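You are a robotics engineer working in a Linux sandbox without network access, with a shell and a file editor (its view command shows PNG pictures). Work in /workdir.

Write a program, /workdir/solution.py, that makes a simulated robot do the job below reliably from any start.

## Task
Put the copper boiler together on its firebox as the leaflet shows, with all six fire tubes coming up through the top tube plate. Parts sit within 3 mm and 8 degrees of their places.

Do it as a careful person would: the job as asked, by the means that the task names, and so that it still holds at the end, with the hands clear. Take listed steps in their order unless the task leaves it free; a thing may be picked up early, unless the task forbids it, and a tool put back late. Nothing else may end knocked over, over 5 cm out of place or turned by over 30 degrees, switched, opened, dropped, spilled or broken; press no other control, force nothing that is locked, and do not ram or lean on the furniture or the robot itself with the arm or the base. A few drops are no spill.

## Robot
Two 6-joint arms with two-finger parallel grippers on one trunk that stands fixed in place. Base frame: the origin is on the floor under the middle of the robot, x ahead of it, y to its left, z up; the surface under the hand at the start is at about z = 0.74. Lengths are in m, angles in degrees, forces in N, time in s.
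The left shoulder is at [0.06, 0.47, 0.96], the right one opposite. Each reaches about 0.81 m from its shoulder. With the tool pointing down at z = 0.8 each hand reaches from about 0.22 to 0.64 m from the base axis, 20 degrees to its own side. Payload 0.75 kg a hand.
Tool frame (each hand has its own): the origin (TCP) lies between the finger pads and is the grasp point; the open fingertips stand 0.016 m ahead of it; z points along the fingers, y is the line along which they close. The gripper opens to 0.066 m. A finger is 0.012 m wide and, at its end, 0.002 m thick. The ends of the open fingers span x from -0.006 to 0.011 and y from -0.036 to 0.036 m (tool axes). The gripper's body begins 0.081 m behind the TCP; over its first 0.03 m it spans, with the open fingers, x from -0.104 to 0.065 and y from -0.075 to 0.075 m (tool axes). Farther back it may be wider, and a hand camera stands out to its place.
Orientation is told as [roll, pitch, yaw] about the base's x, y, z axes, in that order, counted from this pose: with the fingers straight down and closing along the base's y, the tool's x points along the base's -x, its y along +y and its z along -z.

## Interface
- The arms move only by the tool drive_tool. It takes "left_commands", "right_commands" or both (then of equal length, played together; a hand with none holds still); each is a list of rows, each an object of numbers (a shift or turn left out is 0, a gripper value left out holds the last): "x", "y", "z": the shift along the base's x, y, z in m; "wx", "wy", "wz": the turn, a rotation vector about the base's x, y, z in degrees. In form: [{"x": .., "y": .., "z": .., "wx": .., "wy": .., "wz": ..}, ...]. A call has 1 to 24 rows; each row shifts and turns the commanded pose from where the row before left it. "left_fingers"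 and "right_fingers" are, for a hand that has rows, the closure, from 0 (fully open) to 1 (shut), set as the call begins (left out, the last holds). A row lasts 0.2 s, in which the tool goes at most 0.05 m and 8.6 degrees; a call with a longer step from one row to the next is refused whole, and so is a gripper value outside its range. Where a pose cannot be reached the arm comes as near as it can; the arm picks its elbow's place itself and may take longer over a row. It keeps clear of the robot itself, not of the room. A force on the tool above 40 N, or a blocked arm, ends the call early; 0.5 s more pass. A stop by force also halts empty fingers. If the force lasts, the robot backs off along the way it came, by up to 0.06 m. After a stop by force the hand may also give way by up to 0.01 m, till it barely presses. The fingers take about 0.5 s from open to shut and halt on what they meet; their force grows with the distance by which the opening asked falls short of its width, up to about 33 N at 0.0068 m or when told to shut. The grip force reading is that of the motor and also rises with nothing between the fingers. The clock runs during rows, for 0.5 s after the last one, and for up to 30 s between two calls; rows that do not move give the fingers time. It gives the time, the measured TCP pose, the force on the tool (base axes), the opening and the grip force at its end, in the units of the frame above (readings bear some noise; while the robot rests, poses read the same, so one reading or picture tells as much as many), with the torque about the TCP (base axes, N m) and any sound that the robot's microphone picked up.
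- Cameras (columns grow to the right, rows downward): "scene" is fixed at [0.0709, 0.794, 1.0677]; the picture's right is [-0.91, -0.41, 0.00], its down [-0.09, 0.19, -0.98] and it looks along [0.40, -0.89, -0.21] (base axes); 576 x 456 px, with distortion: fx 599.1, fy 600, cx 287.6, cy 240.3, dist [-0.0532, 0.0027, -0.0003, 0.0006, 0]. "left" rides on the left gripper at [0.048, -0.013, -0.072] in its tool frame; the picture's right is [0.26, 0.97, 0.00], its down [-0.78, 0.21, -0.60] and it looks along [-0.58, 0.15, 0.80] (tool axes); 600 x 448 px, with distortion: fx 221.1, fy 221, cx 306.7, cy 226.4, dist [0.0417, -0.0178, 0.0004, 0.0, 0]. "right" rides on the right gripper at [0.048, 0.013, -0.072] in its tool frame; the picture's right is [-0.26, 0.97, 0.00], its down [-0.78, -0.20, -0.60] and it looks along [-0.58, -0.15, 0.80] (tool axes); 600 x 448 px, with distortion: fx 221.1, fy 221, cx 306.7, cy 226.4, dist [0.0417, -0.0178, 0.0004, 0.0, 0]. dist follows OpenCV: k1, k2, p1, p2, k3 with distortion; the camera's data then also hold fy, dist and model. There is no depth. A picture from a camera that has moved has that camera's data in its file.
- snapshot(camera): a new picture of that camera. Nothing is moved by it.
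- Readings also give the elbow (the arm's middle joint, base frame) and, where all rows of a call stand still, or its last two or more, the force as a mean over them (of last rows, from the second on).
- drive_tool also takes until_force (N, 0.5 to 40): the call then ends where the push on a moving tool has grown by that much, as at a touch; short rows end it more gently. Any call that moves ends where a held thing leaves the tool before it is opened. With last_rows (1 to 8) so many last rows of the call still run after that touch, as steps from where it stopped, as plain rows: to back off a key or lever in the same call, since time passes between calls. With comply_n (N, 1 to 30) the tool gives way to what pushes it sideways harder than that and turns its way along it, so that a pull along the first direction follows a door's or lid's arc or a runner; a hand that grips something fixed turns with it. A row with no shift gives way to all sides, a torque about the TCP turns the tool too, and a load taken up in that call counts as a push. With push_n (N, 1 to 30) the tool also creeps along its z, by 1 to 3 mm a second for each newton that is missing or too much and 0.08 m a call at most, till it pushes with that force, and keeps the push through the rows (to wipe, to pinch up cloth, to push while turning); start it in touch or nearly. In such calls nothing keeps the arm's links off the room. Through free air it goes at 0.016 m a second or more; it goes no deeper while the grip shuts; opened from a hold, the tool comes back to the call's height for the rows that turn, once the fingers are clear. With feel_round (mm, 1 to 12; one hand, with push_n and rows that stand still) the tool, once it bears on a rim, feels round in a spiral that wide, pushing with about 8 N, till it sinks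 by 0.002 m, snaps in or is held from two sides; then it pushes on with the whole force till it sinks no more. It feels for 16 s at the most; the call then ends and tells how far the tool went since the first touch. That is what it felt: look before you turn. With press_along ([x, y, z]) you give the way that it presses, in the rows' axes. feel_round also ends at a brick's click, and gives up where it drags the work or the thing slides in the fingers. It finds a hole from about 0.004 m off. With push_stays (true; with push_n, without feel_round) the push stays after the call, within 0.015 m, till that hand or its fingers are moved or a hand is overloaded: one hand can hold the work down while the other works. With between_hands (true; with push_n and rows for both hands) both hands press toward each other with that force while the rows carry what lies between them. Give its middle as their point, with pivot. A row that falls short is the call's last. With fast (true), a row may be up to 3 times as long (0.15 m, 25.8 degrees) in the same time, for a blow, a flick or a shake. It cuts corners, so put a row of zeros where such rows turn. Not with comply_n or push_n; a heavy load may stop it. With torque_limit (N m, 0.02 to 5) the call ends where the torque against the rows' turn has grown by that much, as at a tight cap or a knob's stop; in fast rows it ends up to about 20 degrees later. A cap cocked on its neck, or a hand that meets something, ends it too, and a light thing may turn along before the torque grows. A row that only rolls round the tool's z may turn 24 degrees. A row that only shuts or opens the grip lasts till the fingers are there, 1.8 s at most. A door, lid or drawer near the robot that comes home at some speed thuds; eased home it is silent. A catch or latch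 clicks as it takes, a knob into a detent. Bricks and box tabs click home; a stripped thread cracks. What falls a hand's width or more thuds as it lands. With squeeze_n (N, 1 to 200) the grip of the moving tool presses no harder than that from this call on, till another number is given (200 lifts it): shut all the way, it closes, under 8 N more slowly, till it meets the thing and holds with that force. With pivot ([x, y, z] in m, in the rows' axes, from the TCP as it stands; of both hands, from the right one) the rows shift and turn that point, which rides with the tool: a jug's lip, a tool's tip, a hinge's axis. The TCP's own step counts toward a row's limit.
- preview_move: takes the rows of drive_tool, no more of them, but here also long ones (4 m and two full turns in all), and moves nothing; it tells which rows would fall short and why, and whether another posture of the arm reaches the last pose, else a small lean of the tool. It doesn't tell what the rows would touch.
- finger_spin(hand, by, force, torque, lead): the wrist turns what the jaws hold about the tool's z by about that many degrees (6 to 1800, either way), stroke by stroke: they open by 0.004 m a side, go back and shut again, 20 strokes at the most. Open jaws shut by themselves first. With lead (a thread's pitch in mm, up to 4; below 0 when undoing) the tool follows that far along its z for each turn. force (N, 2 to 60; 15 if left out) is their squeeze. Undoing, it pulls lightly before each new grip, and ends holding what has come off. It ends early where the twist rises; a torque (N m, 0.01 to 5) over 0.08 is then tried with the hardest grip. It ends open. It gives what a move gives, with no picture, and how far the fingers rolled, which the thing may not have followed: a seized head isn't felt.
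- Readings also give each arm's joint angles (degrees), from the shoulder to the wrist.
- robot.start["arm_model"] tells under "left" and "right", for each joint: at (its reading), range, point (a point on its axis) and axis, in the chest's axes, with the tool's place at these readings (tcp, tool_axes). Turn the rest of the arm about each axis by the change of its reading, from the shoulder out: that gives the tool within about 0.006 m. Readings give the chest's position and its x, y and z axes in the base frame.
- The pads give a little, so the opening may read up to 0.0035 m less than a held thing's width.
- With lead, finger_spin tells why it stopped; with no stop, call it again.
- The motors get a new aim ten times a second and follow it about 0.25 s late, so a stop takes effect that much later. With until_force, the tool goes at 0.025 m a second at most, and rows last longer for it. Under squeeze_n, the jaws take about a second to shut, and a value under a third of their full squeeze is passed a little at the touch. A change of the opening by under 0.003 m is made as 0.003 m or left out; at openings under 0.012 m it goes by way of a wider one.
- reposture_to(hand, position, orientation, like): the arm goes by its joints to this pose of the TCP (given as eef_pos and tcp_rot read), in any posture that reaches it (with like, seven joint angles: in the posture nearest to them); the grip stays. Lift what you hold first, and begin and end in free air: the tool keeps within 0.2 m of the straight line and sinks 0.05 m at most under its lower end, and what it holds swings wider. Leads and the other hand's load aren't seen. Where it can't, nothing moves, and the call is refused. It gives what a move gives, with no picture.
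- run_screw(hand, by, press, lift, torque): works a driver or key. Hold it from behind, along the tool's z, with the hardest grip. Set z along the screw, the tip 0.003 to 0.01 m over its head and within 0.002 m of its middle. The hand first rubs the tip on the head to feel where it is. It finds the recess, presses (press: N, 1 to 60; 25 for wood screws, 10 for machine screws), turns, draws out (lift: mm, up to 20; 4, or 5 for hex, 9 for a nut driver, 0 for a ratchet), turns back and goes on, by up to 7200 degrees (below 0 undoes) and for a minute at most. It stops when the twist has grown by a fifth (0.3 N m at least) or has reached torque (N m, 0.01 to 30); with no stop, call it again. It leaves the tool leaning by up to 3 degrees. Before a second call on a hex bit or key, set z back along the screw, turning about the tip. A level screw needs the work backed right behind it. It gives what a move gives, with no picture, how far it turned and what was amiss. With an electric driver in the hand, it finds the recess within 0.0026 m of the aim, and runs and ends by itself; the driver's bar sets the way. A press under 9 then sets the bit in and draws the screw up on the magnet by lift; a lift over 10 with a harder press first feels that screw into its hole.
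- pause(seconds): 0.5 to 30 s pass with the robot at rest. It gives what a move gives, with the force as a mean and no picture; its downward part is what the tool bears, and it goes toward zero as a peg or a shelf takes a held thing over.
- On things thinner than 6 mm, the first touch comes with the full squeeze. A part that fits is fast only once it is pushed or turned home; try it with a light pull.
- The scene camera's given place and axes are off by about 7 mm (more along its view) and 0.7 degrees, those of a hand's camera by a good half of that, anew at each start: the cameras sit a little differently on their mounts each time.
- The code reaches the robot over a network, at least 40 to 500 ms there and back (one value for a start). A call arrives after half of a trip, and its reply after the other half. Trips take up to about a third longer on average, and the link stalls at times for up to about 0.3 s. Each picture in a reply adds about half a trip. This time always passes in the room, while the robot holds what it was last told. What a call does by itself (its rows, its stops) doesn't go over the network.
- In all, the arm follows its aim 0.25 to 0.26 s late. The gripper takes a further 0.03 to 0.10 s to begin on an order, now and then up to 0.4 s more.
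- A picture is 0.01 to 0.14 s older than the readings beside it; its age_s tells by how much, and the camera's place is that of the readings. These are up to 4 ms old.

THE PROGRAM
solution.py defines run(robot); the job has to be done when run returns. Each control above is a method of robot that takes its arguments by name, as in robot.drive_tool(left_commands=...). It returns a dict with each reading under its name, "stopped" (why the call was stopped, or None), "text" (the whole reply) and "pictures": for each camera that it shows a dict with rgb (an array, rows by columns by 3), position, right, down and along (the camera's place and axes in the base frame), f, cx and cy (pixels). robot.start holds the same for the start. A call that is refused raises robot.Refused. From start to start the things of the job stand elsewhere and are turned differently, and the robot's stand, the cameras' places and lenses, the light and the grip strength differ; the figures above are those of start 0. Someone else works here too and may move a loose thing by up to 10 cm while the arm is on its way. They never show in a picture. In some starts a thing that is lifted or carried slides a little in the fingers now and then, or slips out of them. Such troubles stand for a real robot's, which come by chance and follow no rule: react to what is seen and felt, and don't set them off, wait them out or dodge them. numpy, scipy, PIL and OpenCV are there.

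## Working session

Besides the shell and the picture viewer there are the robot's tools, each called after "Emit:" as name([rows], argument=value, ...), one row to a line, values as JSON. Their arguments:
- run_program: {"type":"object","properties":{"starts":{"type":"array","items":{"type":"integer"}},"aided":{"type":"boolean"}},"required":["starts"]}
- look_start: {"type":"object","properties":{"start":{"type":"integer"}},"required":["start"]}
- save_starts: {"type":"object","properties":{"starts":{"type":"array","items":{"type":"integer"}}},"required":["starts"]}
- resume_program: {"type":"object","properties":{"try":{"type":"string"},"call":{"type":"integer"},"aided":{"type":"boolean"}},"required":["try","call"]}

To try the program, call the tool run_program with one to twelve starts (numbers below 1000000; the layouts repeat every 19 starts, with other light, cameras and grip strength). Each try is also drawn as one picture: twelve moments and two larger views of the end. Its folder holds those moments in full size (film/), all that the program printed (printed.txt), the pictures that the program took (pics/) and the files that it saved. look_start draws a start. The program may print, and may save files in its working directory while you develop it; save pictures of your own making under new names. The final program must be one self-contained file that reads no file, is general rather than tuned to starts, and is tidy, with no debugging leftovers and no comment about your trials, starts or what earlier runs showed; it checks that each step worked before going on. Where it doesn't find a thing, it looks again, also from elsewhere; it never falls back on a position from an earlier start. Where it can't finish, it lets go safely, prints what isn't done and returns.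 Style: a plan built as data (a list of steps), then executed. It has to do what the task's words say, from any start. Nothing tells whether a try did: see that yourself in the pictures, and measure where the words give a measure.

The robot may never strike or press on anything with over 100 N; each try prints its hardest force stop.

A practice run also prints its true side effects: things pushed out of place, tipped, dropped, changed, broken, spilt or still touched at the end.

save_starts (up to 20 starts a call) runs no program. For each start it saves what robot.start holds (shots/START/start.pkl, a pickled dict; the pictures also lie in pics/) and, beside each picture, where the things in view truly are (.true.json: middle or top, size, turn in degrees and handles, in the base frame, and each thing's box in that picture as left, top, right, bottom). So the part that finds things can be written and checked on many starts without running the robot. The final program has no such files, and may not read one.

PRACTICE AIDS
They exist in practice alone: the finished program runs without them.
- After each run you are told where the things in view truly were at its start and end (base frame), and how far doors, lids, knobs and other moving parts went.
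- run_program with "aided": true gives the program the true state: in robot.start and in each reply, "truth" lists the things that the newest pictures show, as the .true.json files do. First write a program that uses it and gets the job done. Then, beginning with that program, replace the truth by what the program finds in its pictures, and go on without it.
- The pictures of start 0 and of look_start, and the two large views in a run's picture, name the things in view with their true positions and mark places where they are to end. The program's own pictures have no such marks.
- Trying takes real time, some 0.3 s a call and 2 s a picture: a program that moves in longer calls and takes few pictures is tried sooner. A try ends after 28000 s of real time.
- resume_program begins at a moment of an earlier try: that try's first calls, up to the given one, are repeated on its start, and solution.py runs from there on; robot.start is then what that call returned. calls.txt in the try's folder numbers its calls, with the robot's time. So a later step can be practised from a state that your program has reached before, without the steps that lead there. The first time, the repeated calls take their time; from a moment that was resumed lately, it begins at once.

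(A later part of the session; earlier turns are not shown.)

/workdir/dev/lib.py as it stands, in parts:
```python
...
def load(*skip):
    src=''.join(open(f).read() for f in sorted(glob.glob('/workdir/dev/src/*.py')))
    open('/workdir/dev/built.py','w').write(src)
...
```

Emit:
run_program(starts=[100,101,102,103,104,105,106,107,108,109,110,111], aided=false)

```text
start 100: the program ran to its end; ended at 851 s after 381 calls; force stops 0; side effects: none; picture: runs/024_start100/film.png
truly, at the start (base frame, m): copper fire tube middle [0.321, 0.102, 0.795], turned -90.0 degrees; copper fire tube middle [0.321, -0.168, 0.795], turned -90.0 degrees; copper fire tube middle [0.355, 0.102, 0.795], turned -90.0 degrees; copper fire tube middle [0.355, -0.168, 0.795], turned -90.0 degrees; copper fire tube middle [0.389, 0.102, 0.795], turned -90.0 degrees; copper fire tube middle [0.389, -0.168, 0.795], turned -90.0 degrees; copper boiler shell middle [0.299, 0.302, 0.791], turned -99.0 degrees; top tube plate middle [0.267, -0.288, 0.762], turned 8.0 degrees; black smoke hood middle [0.404, -0.376, 0.765], turned -117.0 degrees; brass topped funnel pipe middle [0.456, 0.279, 0.781], turned -34.0 degrees; boiler firebox middle [0.385, -0.033, 0.784], turned -90.0 degrees; boiler kit board middle [0.335, -0.033, 0.754], turned -90.0 degrees; boiler leaflet middle [0.597, -0.033, 0.873], turned -90.0 degrees
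truly, at the end (base frame, m): copper boiler shell middle [0.385, -0.033, 0.838], turned -95.0 degrees; top tube plate middle [0.385, -0.032, 0.89], turned -90.0 degrees; black smoke hood middle [0.386, -0.032, 0.907], turned -116.0 degrees; brass topped funnel pipe middle [0.386, -0.032, 0.946], turned -105.0 degrees; boiler firebox middle [0.385, -0.033, 0.784], turned -90.0 degrees; boiler kit board middle [0.335, -0.033, 0.754], turned -90.0 degrees
The boiler is put together.

start 101: the program ran to its end; ended at 784 s after 372 calls; force stops 0; side effects: none; picture: runs/024_start101/film.png
truly, at the start (base frame, m): copper fire tube middle [0.371, 0.152, 0.795], turned -90.0 degrees; copper fire tube middle [0.371, -0.118, 0.795], turned -90.0 degrees; copper fire tube middle [0.405, 0.152, 0.795], turned -90.0 degrees; copper fire tube middle [0.405, -0.118, 0.795], turned -90.0 degrees; copper fire tube middle [0.439, 0.152, 0.795], turned -90.0 degrees; copper fire tube middle [0.439, -0.118, 0.795], turned -90.0 degrees; copper boiler shell middle [0.459, 0.298, 0.794], turned 66.0 degrees; top tube plate middle [0.312, -0.256, 0.762], turned -11.0 degrees; black smoke hood middle [0.426, -0.32, 0.766], turned 39.0 degrees; brass topped funnel pipe middle [0.37, 0.331, 0.781], turned -18.0 degrees; boiler firebox middle [0.435, 0.017, 0.784], turned -90.0 degrees; boiler kit board middle [0.385, 0.017, 0.754], turned -90.0 degrees; boiler leaflet middle [0.646, 0.041, 0.873], turned -91.0 degrees
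truly, at the end (base frame, m): copper boiler shell middle [0.435, 0.017, 0.838], turned 79.0 degrees; top tube plate middle [0.435, 0.017, 0.89], turned 30.0 degrees; black smoke hood middle [0.436, 0.017, 0.907], turned 34.0 degrees; brass topped funnel pipe middle [0.436, 0.017, 0.946], turned 13.0 degrees; boiler kit board middle [0.385, 0.017, 0.754], turned -90.0 degrees; boiler firebox middle [0.435, 0.017, 0.784], turned -90.0 degrees; yellow duster middle [0.378, -0.675, 0.766], its own corners [[0.354, -0.721, 0.741], [0.268, -0.661, 0.744], [0.413, -0.682, 0.81], [0.429, -0.762, 0.747]], 19% lying open
The boiler is put together.

start 102: the program ran to its end; ended at 747 s after 367 calls; force stops 0; side effects: none; picture: runs/024_start102/film.png
truly, at the start (base frame, m): copper fire tube middle [0.421, 0.052, 0.795], turned -90.0 degrees; copper fire tube middle [0.421, -0.218, 0.795], turned -90.0 degrees; copper fire tube middle [0.455, 0.052, 0.795], turned -90.0 degrees; copper fire tube middle [0.455, -0.218, 0.795], turned -90.0 degrees; copper fire tube middle [0.489, 0.052, 0.795], turned -90.0 degrees; copper fire tube middle [0.489, -0.218, 0.795], turned -90.0 degrees; copper boiler shell middle [0.479, 0.154, 0.794], turned -64.0 degrees; top tube plate middle [0.379, -0.418, 0.759], turned 121.0 degrees; black smoke hood middle [0.482, -0.371, 0.769], turned -17.0 degrees; brass topped funnel pipe middle [0.383, 0.218, 0.781], turned -96.0 degrees; boiler firebox middle [0.485, -0.083, 0.784], turned -90.0 degrees; boiler kit board middle [0.435, -0.083, 0.754], turned -90.0 degrees; boiler leaflet middle [0.701, -0.071, 0.873], turned -90.0 degrees
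truly, at the end (base frame, m): copper boiler shell middle [0.485, -0.083, 0.838], turned -42.0 degrees; top tube plate middle [0.486, -0.083, 0.89], turned 90.0 degrees; black smoke hood middle [0.485, -0.083, 0.907], turned 56.0 degrees; brass topped funnel pipe middle [0.486, -0.083, 0.946], turned -153.0 degrees; boiler kit board middle [0.435, -0.083, 0.754], turned -90.0 degrees; boiler firebox middle [0.485, -0.083, 0.784], turned -90.0 degrees
The boiler is put together.

start 103: the program ran to its end; ended at 786 s after 367 calls; force stops 0; side effects: none; picture: runs/024_start103/film.png
truly, at the start (base frame, m): copper fire tube middle [0.421, 0.002, 0.795], turned -90.0 degrees; copper fire tube middle [0.421, -0.268, 0.795], turned -90.0 degrees; copper fire tube middle [0.455, 0.002, 0.795], turned -90.0 degrees; copper fire tube middle [0.455, -0.268, 0.795], turned -90.0 degrees; copper fire tube middle [0.489, 0.002, 0.795], turned -90.0 degrees; copper fire tube middle [0.489, -0.268, 0.795], turned -90.0 degrees; copper boiler shell middle [0.458, 0.142, 0.794], turned 146.0 degrees; top tube plate middle [0.391, -0.401, 0.762], turned -158.0 degrees; black smoke hood middle [0.559, -0.412, 0.769], turned 28.0 degrees; brass topped funnel pipe middle [0.353, 0.129, 0.781], turned -100.0 degrees; boiler firebox middle [0.485, -0.133, 0.784], turned -90.0 degrees; boiler kit board middle [0.435, -0.133, 0.754], turned -90.0 degrees; boiler leaflet middle [0.697, -0.133, 0.873], turned -90.0 degrees
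truly, at the end (base frame, m): copper boiler shell middle [0.485, -0.132, 0.838], turned 165.0 degrees; top tube plate middle [0.485, -0.133, 0.89], turned -90.0 degrees; black smoke hood middle [0.486, -0.133, 0.907], turned 49.0 degrees; brass topped funnel pipe middle [0.486, -0.133, 0.946], turned -123.0 degrees; boiler kit board middle [0.435, -0.133, 0.754], turned -90.0 degrees; boiler firebox middle [0.485, -0.133, 0.784], turned -90.0 degrees
The boiler is put together.

start 104: the program ran to its end; ended at 1548 s after 781 calls; force stops 0; side effects: none; picture: runs/024_start104/film.png
truly, at the start (base frame, m): copper fire tube middle [0.321, 0.102, 0.795], turned -90.0 degrees; copper fire tube middle [0.321, -0.168, 0.795], turned -90.0 degrees; copper fire tube middle [0.355, 0.102, 0.795], turned -90.0 degrees; copper fire tube middle [0.355, -0.168, 0.795], turned -90.0 degrees; copper fire tube middle [0.389, 0.102, 0.795], turned -90.0 degrees; copper fire tube middle [0.389, -0.168, 0.795], turned -90.0 degrees; copper boiler shell middle [0.389, 0.275, 0.794], turned 93.0 degrees; top tube plate middle [0.323, -0.297, 0.762], turned 178.0 degrees; black smoke hood middle [0.429, -0.334, 0.769], turned -24.0 degrees; brass topped funnel pipe middle [0.322, 0.243, 0.781], turned -26.0 degrees; boiler firebox middle [0.385, -0.033, 0.784], turned -90.0 degrees; boiler kit board middle [0.335, -0.033, 0.754], turned -90.0 degrees; boiler leaflet middle [0.593, -0.016, 0.873], turned -90.0 degrees
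truly, at the end (base frame, m): copper boiler shell middle [0.385, -0.032, 0.838], turned 115.0 degrees; top tube plate middle [0.385, -0.032, 0.89], turned 89.0 degrees; black smoke hood middle [0.385, -0.032, 0.907], turned 65.0 degrees; brass topped funnel pipe middle [0.386, -0.031, 0.946], turned 13.0 degrees; boiler firebox middle [0.385, -0.033, 0.784], turned -90.0 degrees; boiler kit board middle [0.335, -0.033, 0.754], turned -90.0 degrees
fire tube 2: the fire tube did not stay in its place.
fire tube 6: the fire tube is not in the fingers.
The boiler is put together.

start 105: the program ran to its end; ended at 820 s after 388 calls; force stops 0; side effects: none; picture: runs/024_start105/film.png
truly, at the start (base frame, m): copper fire tube middle [0.271, 0.152, 0.795], turned -90.0 degrees; copper fire tube middle [0.271, -0.118, 0.795], turned -90.0 degrees; copper fire tube middle [0.305, 0.152, 0.795], turned -90.0 degrees; copper fire tube middle [0.305, -0.118, 0.795], turned -90.0 degrees; copper fire tube middle [0.339, 0.152, 0.795], turned -90.0 degrees; copper fire tube middle [0.339, -0.118, 0.795], turned -90.0 degrees; copper boiler shell middle [0.35, 0.3, 0.794], turned 41.0 degrees; top tube plate middle [0.235, -0.301, 0.762], turned 65.0 degrees; black smoke hood middle [0.392, -0.235, 0.769], turned 132.0 degrees; brass topped funnel pipe middle [0.282, 0.321, 0.781], turned -179.0 degrees; boiler firebox middle [0.335, 0.017, 0.784], turned -90.0 degrees; boiler leaflet middle [0.544, 0.039, 0.873], turned -89.0 degrees; boiler kit board middle [0.285, 0.017, 0.754], turned -90.0 degrees
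truly, at the end (base frame, m): copper boiler shell middle [0.335, 0.016, 0.838], turned -37.0 degrees; top tube plate middle [0.335, 0.017, 0.89], turned -29.0 degrees; black smoke hood middle [0.334, 0.017, 0.907], turned 117.0 degrees; brass topped funnel pipe middle [0.334, 0.017, 0.946], turned -146.0 degrees; boiler firebox middle [0.335, 0.017, 0.784], turned -90.0 degrees; boiler kit board middle [0.285, 0.017, 0.754], turned -90.0 degrees; yellow duster middle [0.278, -0.675, 0.766], its own corners [[0.254, -0.721, 0.741], [0.168, -0.661, 0.744], [0.313, -0.682, 0.81], [0.329, -0.762, 0.747]], 19% lying open; boiler leaflet middle [0.544, 0.039, 0.873], turned -89.0 degrees
smoke hood: the right arm was stopped (stopped in row 5 (right hand): the held thing left the tool; the commanded pose is now the measured one).
The boiler is put together.

start 106: the program ran to its end; ended at 926 s after 453 calls; force stops 0; side effects: none; picture: runs/024_start106/film.png
truly, at the start (base frame, m): copper fire tube middle [0.371, 0.052, 0.795], turned -90.0 degrees; copper fire tube middle [0.371, -0.218, 0.795], turned -90.0 degrees; copper fire tube middle [0.405, 0.052, 0.795], turned -90.0 degrees; copper fire tube middle [0.405, -0.218, 0.795], turned -90.0 degrees; copper fire tube middle [0.439, 0.052, 0.795], turned -90.0 degrees; copper fire tube middle [0.439, -0.218, 0.795], turned -90.0 degrees; copper boiler shell middle [0.501, 0.218, 0.794], turned 158.0 degrees; top tube plate middle [0.368, -0.363, 0.762], turned -60.0 degrees; black smoke hood middle [0.499, -0.326, 0.769], turned -111.0 degrees; brass topped funnel pipe middle [0.333, 0.271, 0.752], turned 11.0 degrees; boiler firebox middle [0.435, -0.083, 0.784], turned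 -90.0 degrees; boiler kit board middle [0.385, -0.083, 0.754], turned -90.0 degrees; boiler leaflet middle [0.649, -0.099, 0.873], turned -89.0 degrees
truly, at the end (base frame, m): copper boiler shell middle [0.435, -0.083, 0.838], turned 106.0 degrees; top tube plate middle [0.435, -0.082, 0.89], turned -90.0 degrees; black smoke hood middle [0.436, -0.082, 0.907], turned -140.0 degrees; brass topped funnel pipe middle [0.436, -0.082, 0.946], turned 175.0 degrees; boiler kit board middle [0.385, -0.083, 0.754], turned -90.0 degrees; boiler firebox middle [0.435, -0.083, 0.784], turned -90.0 degrees
top tube plate: the top tube plate is not where it was.
smoke hood: the right arm was stopped (stopped in row 4 (right hand): the held thing left the tool; the commanded pose is now the measured one).
The boiler is put together.

start 107: the program ran to its end; ended at 791 s after 372 calls; force stops 0; side effects: none; picture: runs/024_start107/film.png
truly, at the start (base frame, m): copper fire tube middle [0.371, 0.002, 0.795], turned -90.0 degrees; copper fire tube middle [0.371, -0.268, 0.795], turned -90.0 degrees; copper fire tube middle [0.405, 0.002, 0.795], turned -90.0 degrees; copper fire tube middle [0.405, -0.268, 0.795], turned -90.0 degrees; copper fire tube middle [0.439, 0.002, 0.795], turned -90.0 degrees; copper fire tube middle [0.439, -0.268, 0.795], turned -90.0 degrees; copper boiler shell middle [0.476, 0.172, 0.794], turned -29.0 degrees; top tube plate middle [0.366, -0.435, 0.762], turned 177.0 degrees; black smoke hood middle [0.464, -0.438, 0.769], turned 177.0 degrees; brass topped funnel pipe middle [0.292, 0.131, 0.781], turned -95.0 degrees; boiler firebox middle [0.435, -0.133, 0.784], turned -90.0 degrees; boiler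 kit board middle [0.385, -0.133, 0.754], turned -90.0 degrees; boiler leaflet middle [0.648, -0.114, 0.873], turned -91.0 degrees
truly, at the end (base frame, m): copper boiler shell middle [0.435, -0.133, 0.838], turned -25.0 degrees; top tube plate middle [0.435, -0.132, 0.89], turned 151.0 degrees; black smoke hood middle [0.435, -0.132, 0.907], turned -101.0 degrees; brass topped funnel pipe middle [0.435, -0.132, 0.946], turned -49.0 degrees; boiler kit board middle [0.385, -0.133, 0.754], turned -90.0 degrees; boiler firebox middle [0.435, -0.133, 0.784], turned -90.0 degrees
The boiler is put together.

start 108: the program ran to its end; ended at 762 s after 391 calls; force stops 0; side effects: none; picture: runs/024_start108/film.png
truly, at the start (base frame, m): copper fire tube middle [0.371, 0.102, 0.795], turned -90.0 degrees; copper fire tube middle [0.371, -0.168, 0.795], turned -90.0 degrees; copper fire tube middle [0.405, 0.102, 0.795], turned -90.0 degrees; copper fire tube middle [0.405, -0.168, 0.795], turned -90.0 degrees; copper fire tube middle [0.439, 0.102, 0.795], turned -90.0 degrees; copper fire tube middle [0.439, -0.168, 0.795], turned -90.0 degrees; copper boiler shell middle [0.522, 0.28, 0.791], turned 158.0 degrees; top tube plate middle [0.324, -0.279, 0.762], turned -112.0 degrees; black smoke hood middle [0.453, -0.363, 0.767], turned -164.0 degrees; brass topped funnel pipe middle [0.446, 0.236, 0.781], turned 170.0 degrees; boiler firebox middle [0.435, -0.033, 0.784], turned -90.0 degrees; boiler kit board middle [0.385, -0.033, 0.754], turned -90.0 degrees; boiler leaflet middle [0.651, -0.035, 0.873], turned -90.0 degrees
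truly, at the end (base frame, m): copper boiler shell middle [0.435, -0.033, 0.838], turned 81.0 degrees; top tube plate middle [0.436, -0.033, 0.89], turned -149.0 degrees; black smoke hood middle [0.436, -0.033, 0.907], turned -168.0 degrees; brass topped funnel pipe middle [0.436, -0.033, 0.946], turned -173.0 degrees; boiler kit board middle [0.385, -0.033, 0.754], turned -90.0 degrees; boiler firebox middle [0.435, -0.033, 0.784], turned -90.0 degrees
top tube plate: the top tube plate is not where it was.
The boiler is put together.

start 109: the program ran to its end; ended at 934 s after 383 calls; force stops 0; side effects: none; picture: runs/024_start109/film.png
truly, at the start (base frame, m): copper fire tube middle [0.321, 0.052, 0.795], turned -90.0 degrees; copper fire tube middle [0.321, -0.218, 0.795], turned -90.0 degrees; copper fire tube middle [0.355, 0.052, 0.795], turned -90.0 degrees; copper fire tube middle [0.355, -0.218, 0.795], turned -90.0 degrees; copper fire tube middle [0.389, 0.052, 0.795], turned -90.0 degrees; copper fire tube middle [0.389, -0.218, 0.795], turned -90.0 degrees; copper boiler shell middle [0.424, 0.19, 0.794], turned 143.0 degrees; top tube plate middle [0.345, -0.415, 0.759], turned 39.0 degrees; black smoke hood middle [0.32, -0.319, 0.769], turned 73.0 degrees; brass topped funnel pipe middle [0.294, 0.191, 0.781], turned -170.0 degrees; boiler firebox middle [0.385, -0.083, 0.784], turned -90.0 degrees; boiler kit board middle [0.335, -0.083, 0.754], turned -90.0 degrees; boiler leaflet middle [0.597, -0.083, 0.873], turned -90.0 degrees
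truly, at the end (base frame, m): copper boiler shell middle [0.386, -0.083, 0.838], turned 165.0 degrees; top tube plate middle [0.386, -0.083, 0.89], turned 30.0 degrees; black smoke hood middle [0.386, -0.083, 0.907], turned 29.0 degrees; brass topped funnel pipe middle [0.386, -0.083, 0.946], turned -128.0 degrees; boiler firebox middle [0.385, -0.083, 0.784], turned -90.0 degrees; boiler kit board middle [0.335, -0.083, 0.754], turned -90.0 degrees; boiler leaflet middle [0.597, -0.083, 0.873], turned -90.0 degrees
The boiler is put together.

start 110: the program ran to its end; ended at 832 s after 428 calls; force stops 0; side effects: none; picture: runs/024_start110/film.png
truly, at the start (base frame, m): copper fire tube middle [0.371, 0.052, 0.795], turned -90.0 degrees; copper fire tube middle [0.371, -0.218, 0.795], turned -90.0 degrees; copper fire tube middle [0.405, 0.052, 0.795], turned -90.0 degrees; copper fire tube middle [0.405, -0.218, 0.795], turned -90.0 degrees; copper fire tube middle [0.439, 0.052, 0.795], turned -90.0 degrees; copper fire tube middle [0.439, -0.218, 0.795], turned -90.0 degrees; copper boiler shell middle [0.343, 0.158, 0.794], turned 33.0 degrees; top tube plate middle [0.325, -0.412, 0.76], turned 143.0 degrees; black smoke hood middle [0.416, -0.339, 0.769], turned 178.0 degrees; brass topped funnel pipe middle [0.311, 0.271, 0.752], turned -149.0 degrees; boiler firebox middle [0.435, -0.083, 0.784], turned -90.0 degrees; boiler kit board middle [0.385, -0.083, 0.754], turned -90.0 degrees; boiler leaflet middle [0.647, -0.083, 0.873], turned -90.0 degrees
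truly, at the end (base frame, m): copper boiler shell middle [0.435, -0.083, 0.838], turned -14.0 degrees; top tube plate middle [0.435, -0.084, 0.89], turned 90.0 degrees; black smoke hood middle [0.435, -0.084, 0.907], turned 156.0 degrees; brass topped funnel pipe middle [0.436, -0.084, 0.946], turned 132.0 degrees; boiler kit board middle [0.385, -0.083, 0.754], turned -90.0 degrees; boiler firebox middle [0.435, -0.083, 0.784], turned -90.0 degrees
smoke hood: the right arm was stopped (stopped in row 9 (right hand): the held thing left the tool; the commanded pose is now the measured one).
The boiler is put together.

start 111: the program ran to its end; ended at 813 s after 387 calls; force stops 0; side effects: none; picture: runs/024_start111/film.png
truly, at the start (base frame, m): copper fire tube middle [0.321, 0.152, 0.795], turned -90.0 degrees; copper fire tube middle [0.321, -0.118, 0.795], turned -90.0 degrees; copper fire tube middle [0.355, 0.152, 0.795], turned -90.0 degrees; copper fire tube middle [0.355, -0.118, 0.795], turned -90.0 degrees; copper fire tube middle [0.389, 0.152, 0.795], turned -90.0 degrees; copper fire tube middle [0.389, -0.118, 0.795], turned -90.0 degrees; copper boiler shell middle [0.472, 0.304, 0.794], turned 172.0 degrees; top tube plate middle [0.282, -0.284, 0.762], turned -24.0 degrees; black smoke hood middle [0.387, -0.234, 0.769], turned 175.0 degrees; brass topped funnel pipe middle [0.242, 0.371, 0.752], turned 13.0 degrees; boiler firebox middle [0.385, 0.017, 0.784], turned -90.0 degrees; boiler kit board middle [0.335, 0.017, 0.754], turned -90.0 degrees; boiler leaflet middle [0.597, 0.017, 0.873], turned -90.0 degrees
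truly, at the end (base frame, m): copper boiler shell middle [0.385, 0.017, 0.838], turned 103.0 degrees; top tube plate middle [0.385, 0.018, 0.89], turned -90.0 degrees; black smoke hood middle [0.385, 0.018, 0.907], turned 151.0 degrees; brass topped funnel pipe middle [0.384, 0.018, 0.946], turned 114.0 degrees; boiler firebox middle [0.385, 0.017, 0.784], turned -90.0 degrees; boiler kit board middle [0.335, 0.017, 0.754], turned -90.0 degrees; yellow duster middle [0.328, -0.675, 0.766], its own corners [[0.304, -0.721, 0.741], [0.218, -0.661, 0.744], [0.363, -0.682, 0.81], [0.379, -0.762, 0.747]], 19% lying open
funnel: the left arm fell short of its aim.
The boiler is put together.
```

View /workdir/runs/024_start104/film.png

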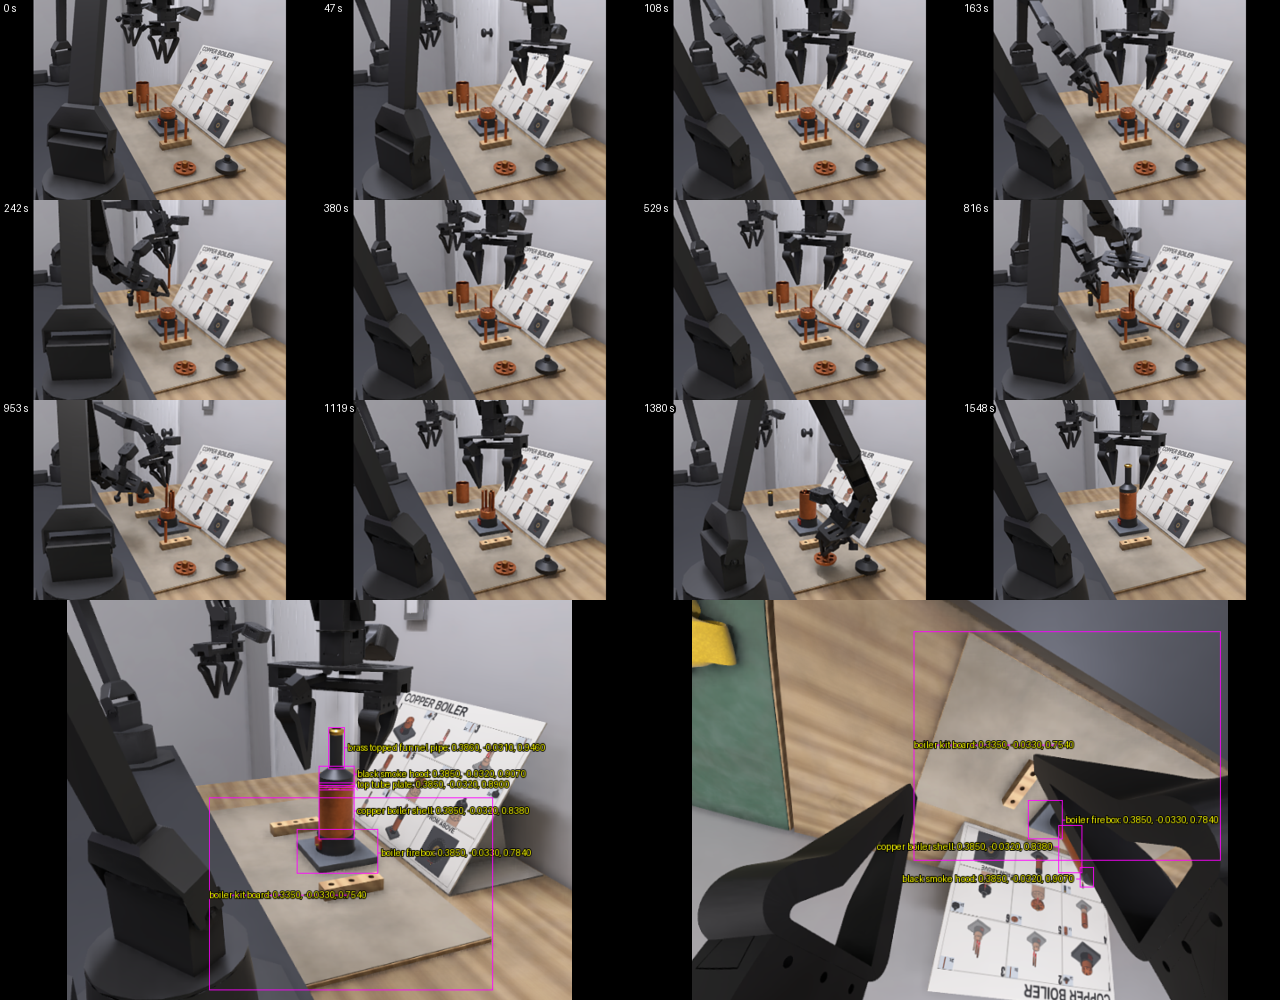

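```bash
cd /workdir; ls runs/024_start104 runs/024_start104/film; ls runs/024_start104/pics | wc -l; ls runs/024_start104/pics | tail -5; head -5 runs/024_start104/calls.txt | cut -c1-300; cat runs/024_start104/printed.txt; sed -n '/^def run(/,$p' solution.py; cat dev/y4.py
```

```text
runs/024_start104:
calls.txt
film
film.png
pics
printed.txt
solution.py

runs/024_start104/film:
00_0s.png
01_47s.png
02_108s.png
03_163s.png
04_242s.png
05_380s.png
06_529s.png
07_816s.png
08_953s.png
09_1119s.png
10_1380s.png
11_1548s.png
684
830_right.png
835_left.json
835_left.png
836_right.json
836_right.png
1 1.4 s reposture_to
2 2.9 s reposture_to
3 4.5 s pause
4 4.6 s snapshot
5 4.8 s snapshot
fire tube 2: the fire tube did not stay in its place.
fire tube 6: the fire tube is not in the fingers.
The boiler is put together.
def run(robot):
    Job(robot).run()
from lib import *
def calls(run,a,b,h):
    R=rec(run)
    for n,k,args,r in R['calls']:
        if a<=n<=b and h+'_commands' in args:
            rows=args[h+'_commands'];s=np.sum([[x.get(c,0) for c in ('x','y','z','wx','wy','wz')] for x in rows],0)*(1000,1000,1000,1,1,1)
            print(n,len(rows),'cmd',s.round(0),'pos',np.array(r[h+'_eef_pos'])*1000,'q',r[h+'_joint angles'],'F',r[h+'_contact_force'],r['stopped'] and r['stopped'][:50])
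np.set_printoptions(precision=0)
if __name__=='__main__': calls(sys.argv[1],int(sys.argv[2]),int(sys.argv[3]),sys.argv[4])
```

```bash
cd /workdir; awk '$2>190 && $2<400' runs/024_start104/calls.txt | awk '{printf "%s:%s:%s ", $1,$2,substr($4,1,5)}'; echo; ls runs/024_start104/pics | grep png | tr '\n' ' ' | cut -c1-1800; echo; cat runs/024_start104/pics/835_left.json; sed -n '/^class Job/,$p' solution.py
```

```text
76:192.6:drive 77:192.7:snaps 78:198.9:drive 79:199.0:snaps 80:201.5:drive 81:207.0:drive 82:208.8:drive 83:213.7:drive 84:213.8:snaps 85:216.9:drive 86:217.0:snaps 87:219.3:drive 88:219.5:snaps 89:221.5:drive 90:223.1:drive 91:224.7:drive 92:226.1:drive 93:228.7:drive 94:228.8:snaps 95:234.7:drive 96:241.9:drive 97:244.3:drive 98:244.4:snaps 99:244.5:snaps 100:249.7:drive 101:249.8:snaps 102:249.9:snaps 103:253.1:drive 104:253.1:snaps 105:253.3:snaps 106:256.0:drive 107:257.3:drive 108:260.5:drive 109:260.6:snaps 110:260.7:snaps 111:263.1:drive 112:268.6:drive 113:271.6:drive 114:277.1:drive 115:277.2:snaps 116:280.4:drive 117:280.5:snaps 118:282.8:drive 119:282.9:snaps 120:285.1:drive 121:286.7:drive 122:289.3:drive 123:289.4:snaps 124:294.4:drive 125:297.4:drive 126:300.1:drive 127:305.6:drive 128:308.2:drive 129:312.0:drive 130:312.1:snaps 131:312.2:snaps 132:318.2:drive 133:318.3:snaps 134:318.4:snaps 135:320.6:drive 136:323.3:drive 137:323.4:snaps 138:323.5:snaps 139:326.0:drive 140:327.4:drive 141:330.6:drive 142:330.7:snaps 143:330.8:snaps 144:333.5:drive 145:338.9:drive 146:341.9:drive 147:343.6:drive 148:347.5:drive 149:347.6:snaps 150:353.0:drive 151:353.1:snaps 152:358.8:drive 153:361.0:drive 154:366.8:drive 155:368.2:drive 156:368.3:snaps 157:374.1:drive 158:376.0:drive 159:380.4:drive 160:383.8:drive 161:383.9:snaps 162:384.1:snaps 163:390.1:drive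 164:394.9:drive 165:395.0:snaps 166:398.3:drive 167:398.4:snaps 
000_left.png 000_right.png 000_scene.png 004_left.png 005_right.png 006_left.png 008_right.png 012_left.png 016_right.png 020_left.png 024_right.png 025_left.png 027_right.png 028_left.png 029_right.png 033_left.png 037_right.png 041_left.png 045_right.png 049_left.png 053_left.png 057_left.png 058_left.png 061_left.png 062_left.png 063_right.png 067_right.png 068_left.png 069_right.png 073_left.png 077_right.png 079_right.png 084_left.png 087_left.png 090_left.png 097_right.png 099_right.png 102_right.png 108_left.png 110_left.png 112_left.png 119_left.png 124_left.png 125_right.png 127_left.png 128_right.png 130_left.png 131_right.png 136_left.png 137_right.png 143_right.png 145_right.png 147_right.png 152_right.png 160_left.png 161_right.png 163_left.png 164_right.png 168_left.png 169_right.png 173_left.png 174_right.png 181_right.png 183_right.png 189_left.png 195_left.png 196_right.png 199_right.png 201_right.png 204_right.png 209_left.png 212_left.png 215_left.png 221_right.png 222_left.png 223_right.png 227_left.png 229_left.png 235_right.png 239_left.png 242_left.png 243_left.png 244_right.png 246_left.png 249_right.png 252_left.png 256_right.png 259_left.png 262_right.png 265_right.png 267_right.png 272_left.png 275_left.png 278_left.png 280_left.png 284_left.png 293_left.png 294_right.png 296_left.png 297_right.png 299_left.png 300_right.png 304_left.png 305_right.png 310_right.png 313_right.png 315_right.png 319_right.png 325_left.png 326_right.png 328_left.png 329_right.png 333_left.png 334_right.png 336_left.png 337_right.png 340_left.png 341_right.png 344_left.png 345_right.png 347_left.png 348_right.png 351_left.png 352_right.png 354_left.png 355_right.png 357_left.png 358_right.png 361_left.png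 362_right.png 365_left.png 366_right.png 368_left.png 369_ri

{"position": [0.3347, 0.0315, 1.046], "right": [0.7285, 0.6718, -0.1338], "down": [0.348, -0.1949, 0.917], "along": [0.5901, -0.7146, -0.3757], "f": 221.1, "cx": 306.7, "cy": 226.4, "fy": 221.0, "dist": [0.0417, -0.0178, 0.0004, 0.0, 0], "model": "radial", "age_s": 0.087}class Job:
    """Carries out the plan."""

    def __init__(self, robot):
        self.rig = Rig(robot)
        self.world, self.planner = self.rig.world, Planner(self.rig)
        self.eyes = Eyes(self.rig, self.planner)
        self.fitted = {"firebox": "firebox"}    # what each finished step has put in, by its label

    def loose_parts(self, kind=None):
        return [name for name, other in self.rig.kinds.items()
                if other.grip and name not in self.fitted.values() and kind in (None, other)]

    def find_parts(self):
        """Searches for the parts that the open steps need and whose places are unknown."""
        for kind in (SHELL, FUNNEL, PLATE, HOOD, TUBE):
            needed = sum(step.kind is kind and step.label not in self.fitted for step in PLAN)
            while len(self.loose_parts(kind)) < needed:
                self.eyes.search(kind)

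    # ------------------------------------------------------------ taking a part

    def reach(self, hand, goal, tolerance):
        for _ in range(3):
            if norm(between(self.rig.tool(hand), goal)[0]) > tolerance:
                self.rig.glide(hand, goal)

    def take(self, grasp):
        """Closes in on a part under the hand's own camera, grips it and lifts it a little."""
        rig, hand, name = self.rig, grasp.hand, grasp.name
        kind = rig.kinds[name]

        def aim():
            return self.world.pose(name) @ grasp.tool

        def check():
            missing = self.eyes.look([hand], name)[0] is False
            if missing and not self.eyes.look([OTHER[hand]], name)[0]:
                raise Trouble(f"the {kind.label} is not where it was")

        check()
        for distance in (BACK_OFF, 12):
            rig.glide(hand, backed(aim(), distance))
            check()
        self.reach(hand, aim(), 1.3)
        rig.grip(hand, 0)
        if not rig.feels(hand, kind):
            raise Trouble(f"the {kind.label} is not in the fingers")
        rig.hold(hand, name)
        axis = self.world.pose(name)[:3, 2]
        rig.glide(hand, pose(30 * (axis if axis[2] > .995 else Z)) @ rig.tool(hand), 5)

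    # ------------------------------------------------------------ fitting it

    def post_watcher(self, hand, step, seat):
        """Takes the free hand to where its camera sees best how the other one's part goes in."""
        rig, planner, watcher, mate = self.rig, self.planner, OTHER[hand], self.fitted[step.on]
        heights = step.let_go, step.rims[0] + HOVER, step.let_go + RETREAT
        low, hover, high = (self.tool_for(hand, seat, height) for height in heights)
        avoid = rig.laden_arm(hand, low) + rig.laden_arm(hand, high)
        target = carry(self.world.pose("firebox"), (*step.seat[:2], np.mean(step.rims) + 15))
        sideways = np.arctan2(low[1, 2], low[0, 2]) - SIDE[watcher] * np.pi / 2
        *arm, part = rig.laden_arm(hand, hover)
        viewpoints = planner.sharpest(
            watcher, planner.viewpoints(watcher, target, 180, 35 * DEG, sideways, avoid),
            [part, rig.body(mate)], rig.bodies(without=[*HANDS, rig.held[hand], mate]) + arm)
        self.eyes.watch_from(watcher, viewpoints)

    def watch(self, hand):
        """Measures with both cameras how the held part lies in the hand and over the firebox."""
        name = self.rig.held[hand]
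        self.world.loosen(name, self.eyes.jolt(name) / 16)
        if self.eyes.look(HANDS, "firebox", name)[0] is False:
            raise Trouble("the firebox is not where it was")

    def tool_for(self, hand, target, height):
        """The tool's pose that holds the part upright at this height over its target."""
        part = self.world.pose("firebox") @ raised(target, height)
        return part @ inv(self.world.local[self.rig.held[hand]])

    def height(self, hand):
        return self.world.relative(self.rig.held[hand], "firebox")[0][2, 3]

    def stroke(self, hand, target, rim, depth):
        """Aims with the wrist, which has no play, and dips the part in with the shoulder alone."""
        world, in_hand = self.world, self.world.local[self.rig.held[hand]]
        goal, weight = self.tool_for(hand, target, rim) @ in_hand, 1 / spread(.05, 1)
        q, used = world.joints[hand].copy(), [1, 3, 4, 5]
        for _ in range(4):
            part = world.tool_at(hand, q) @ in_hand
            rates = adjoint(pose(-part[:3, 3])) @ forward(hand, q)[1]
            miss = np.concatenate(between(part, goal))
            q[used] += least_squares(rates[:, used] * weight[:, None], miss * weight)
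        path = np.tile(q, (6, 1))
        path[:, 1] = np.r_[world.joints[hand][1],
                           np.linspace(world.joints[hand][1], q[1] - depth / rates[2, 1], 5)]
        self.rig.drive(hand, path, free=False)

    def enter(self, hand, target, rim):
        """Tries once to get the held part's foot past a rim."""
        self.rig.glide(hand, self.tool_for(hand, target, rim + HOVER), 5)
        self.watch(hand)
        self.reach(hand, self.tool_for(hand, target, rim + HOVER), 3)
        for depth in (10, 16):
            self.stroke(hand, target, rim, depth)
            self.watch(hand)
            if self.height(hand) < rim - ENTERED:
                return True
        return False

    def lower(self, hand, target, step):
        """Takes the entered part down to where it is let go."""
        for extra in (1, 5):
            self.rig.glide(hand, self.tool_for(hand, target, step.let_go - extra), 3, free=False)
            if self.height(hand) < step.let_go + 2.5:
                return True
        return False

    def back_out(self, hand, step):
        """Lifts a part that is stuck over the rim that it stands on or has passed last."""
        height = self.height(hand)
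        rim = min((rim for rim in step.rims if rim > height - HOVER), default=step.rims[0])
        rise = 10 + max(0, rim - height)
        self.rig.glide(hand, raised(self.rig.tool(hand), rise), 5, free=False)

    def fit(self, hand, step):
        """Brings the held part down into its place. Gives its seat in the firebox's frame."""
        rig, name = self.rig, self.rig.held[hand]
        self.eyes.look([hand], name)
        place = self.planner.best_placing(hand, name, step, self.world.local[name], 0)[1]
        if place is None:
            raise Trouble(f"the {step.kind.label} can't be fitted as it is held")
        seat = pose((*step.seat[:2], 0), spin_of(inv(self.world.pose("firebox")) @ place) * Z)
        over, low = self.tool_for(hand, seat, step.over), self.tool_for(hand, seat, step.let_go)
        self.planner.go(hand, over, low)
        self.post_watcher(hand, step, seat)
        self.watch(hand)
        for aim in AIMS:
            mate = self.world.relative(self.fitted[step.on], "firebox")[0]
            top = carry(mate, (step.rims[-1] - mate[2, 3]) * Z)
            target = pose((*(top[:2] + aim), 0)) @ seat
            rims = [rim for rim in step.rims if self.height(hand) > rim - ENTERED]
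            entered = all(self.enter(hand, target, rim) for rim in rims)
            if entered and self.lower(hand, target, step):
                return raised(seat, step.seat[2])
            self.back_out(hand, step)
        raise Trouble(f"the {step.kind.label} does not go in")

    def is_seated(self, name, step, seat):
        """Looks whether a freed part sits in its place, and from elsewhere while in doubt."""
        spin, verdicts = 2 * bool(step.kind.period), []
        leeway = about(0 * Z, (1, 1, 3), (1.5, 1.5, spin))
        for hands in itertools.chain([HANDS], ([hand] for hand in self.eyes.closeups(name))):
            self.rig.put(name, step.kind, "firebox", seat, leeway)
            verdicts += self.eyes.look(hands, name)
            T = self.world.local[name]
            off, lean = T[:3, 3] - step.seat, angle_between(T[:3, 2], Z)
            if verdicts[-1] and norm(off[:2]) < 3 and off[2] < 3 and lean < 5 * DEG:
                break
        else:
            if any(verdict is not None for verdict in verdicts):
                return False
        self.rig.put(name, step.kind, "firebox", pose(step.seat, spin_of(T) * Z),
                     about(0 * Z, .5, (.7, .7, spin)))
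        return True

    def do(self, step, tried):
        """Carries out one step. The grasp that it uses is added to those tried."""
        rig = self.rig
        grasp = self.planner.best_grasp(self.loose_parts(step.kind), step, tried)
        hand, name, pick = grasp.hand, grasp.name, self.world.pose(grasp.name) @ grasp.tool
        tried.append((hand, pick))
        rig.grip(hand, wide_opening(step.kind))
        self.planner.go(hand, raised(backed(pick, BACK_OFF), 40), pick)
        self.take(grasp)
        seat = self.fit(hand, step)
        rig.release(hand, free_opening(step.kind))
        rig.glide(hand, raised(rig.tool(hand), RETREAT), 5)
        if not self.is_seated(name, step, seat):
            raise Trouble(f"the {step.kind.label} did not stay in its place")
        self.fitted[step.label] = name

    # ------------------------------------------------------------ after a trouble

    def set_down(self, hand):
        """Puts the held part on the board."""
        rig, name = self.rig, self.rig.held[hand]
        self.planner.rise(hand)
        self.eyes.look([hand], name)
        for goal in itertools.islice(self.planner.resting_places(hand), 12):
            if self.planner.travel(hand, raised(goal, 25)):
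                rig.glide(hand, raised(goal, -3), 4, free=False)
                return rig.release(hand, wide_opening(rig.kinds[name]))
        raise Trouble(f"there is no room to set the {rig.kinds[name].label} down")

    def clear_hands(self):
        """Gets both hands empty and away from the things."""
        rig = self.rig
        for hand in sorted(HANDS, key=lambda hand: bool(rig.held[hand])):
            name = rig.held[hand]
            if name and rig.feels(hand, rig.kinds[name]):
                self.set_down(hand)
            elif name:
                rig.release(hand, free_opening(rig.kinds[name]))
                del rig.kinds[name]
            elif rig.opening[hand] < FULL_OPENING - 5:
                rig.grip(hand, rig.opening[hand] + 6)
            self.planner.rise(hand)
            self.planner.park(hand)

    def persist(self, label, action, recover):
        """Does a thing, and after a trouble recovers and does it anew. Tells if it is done."""
        for attempt in range(TRIES):
            try:
                if attempt:
                    recover()
                action()
                return True
            except Exception as trouble:    # whatever it is, the hands have to end up safe
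                print(f"{label}: {trouble}.")
        return False

    def regroup(self):
        """Empties the hands and finds anew whatever is no longer where it was."""
        self.clear_hands()
        for hand in HANDS:
            self.planner.travel(hand, OVERVIEW[hand])
        movable = [name for name in ["firebox", *self.loose_parts()] if name in self.rig.kinds]
        self.eyes.check_on(movable, HANDS)
        if "firebox" not in self.rig.kinds:
            self.eyes.search(FIREBOX)
        self.find_parts()

    def prepare(self):
        """Finds everything from scratch and gets to know the arms."""
        self.rig.kinds.clear()
        for hand in HANDS:
            self.rig.jump(hand, OVERVIEW[hand])
        self.rig.rest()
        self.eyes.find_kit()
        self.find_parts()
        self.eyes.calibrate()
        self.find_parts()

    def run(self):
        if self.persist("looking round", self.prepare, self.clear_hands):
            for step in PLAN:
                if not self.persist(step.label, partial(self.do, step, []), self.regroup):
                    break
        self.persist("clearing the hands", self.clear_hands, self.rig.rest)
        missing = [step.label for step in PLAN if step.label not in self.fitted]
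        print("Not done: " + ", ".join(missing) if missing else "The boiler is put together.")


def run(robot):
    Job(robot).run()
```

```bash
cd /workdir; cat > dev/z1.py <<'EOF'
import sys,glob,json,cv2,numpy as np,os
def crop(p,c,half,size=300):
    j=json.load(open(p[:-4]+'.json'));im=cv2.imread(p)
    d=np.array(c)-j['position'];x,y,z=[d@np.array(j[k]) for k in('right','down','along')]
    if z<.02:return None
    u,v=x/z,y/z;r2=u*u+v*v;k=1+j['dist'][0]*r2+j['dist'][1]*r2*r2
    u,v=j['cx']+j['f']*u*k,j['cy']+j['f']*v*k
    if not(0<u<im.shape[1] and 0<v<im.shape[0]):return None
    h=j['f']*half/z;s=size/(2*h)
    o=cv2.warpAffine(im,np.array([[s,0,size/2-s*u],[0,s,size/2-s*v]]),(size,size),flags=cv2.INTER_CUBIC)
    cv2.putText(o,os.path.basename(p)[:-4],(3,14),0,.5,(0,255,255),1);return o
def sheet(ims,n,out):
    ims=[i for i in ims if i is not None]
    while len(ims)%n:ims.append(np.zeros_like(ims[0]))
    cv2.imwrite(out,np.vstack([np.hstack(ims[i:i+n]) for i in range(0,len(ims),n)]))
if __name__=='__main__':
    run,a,b=sys.argv[1],int(sys.argv[2]),int(sys.argv[3]);c=[float(x) for x in sys.argv[4:7]];half=float(sys.argv[7])
    ps=[p for p in sorted(glob.glob(f'runs/{run}/pics/*.png')) if a<=int(os.path.basename(p).split('_')[0])<=b]
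    sheet([crop(p,c,half) for p in ps],5,sys.argv[8])
EOF
python3 dev/z1.py 024_start104 158 204 .385 -.033 .83 .08 v/f104.png
```

```text
(no output)
```

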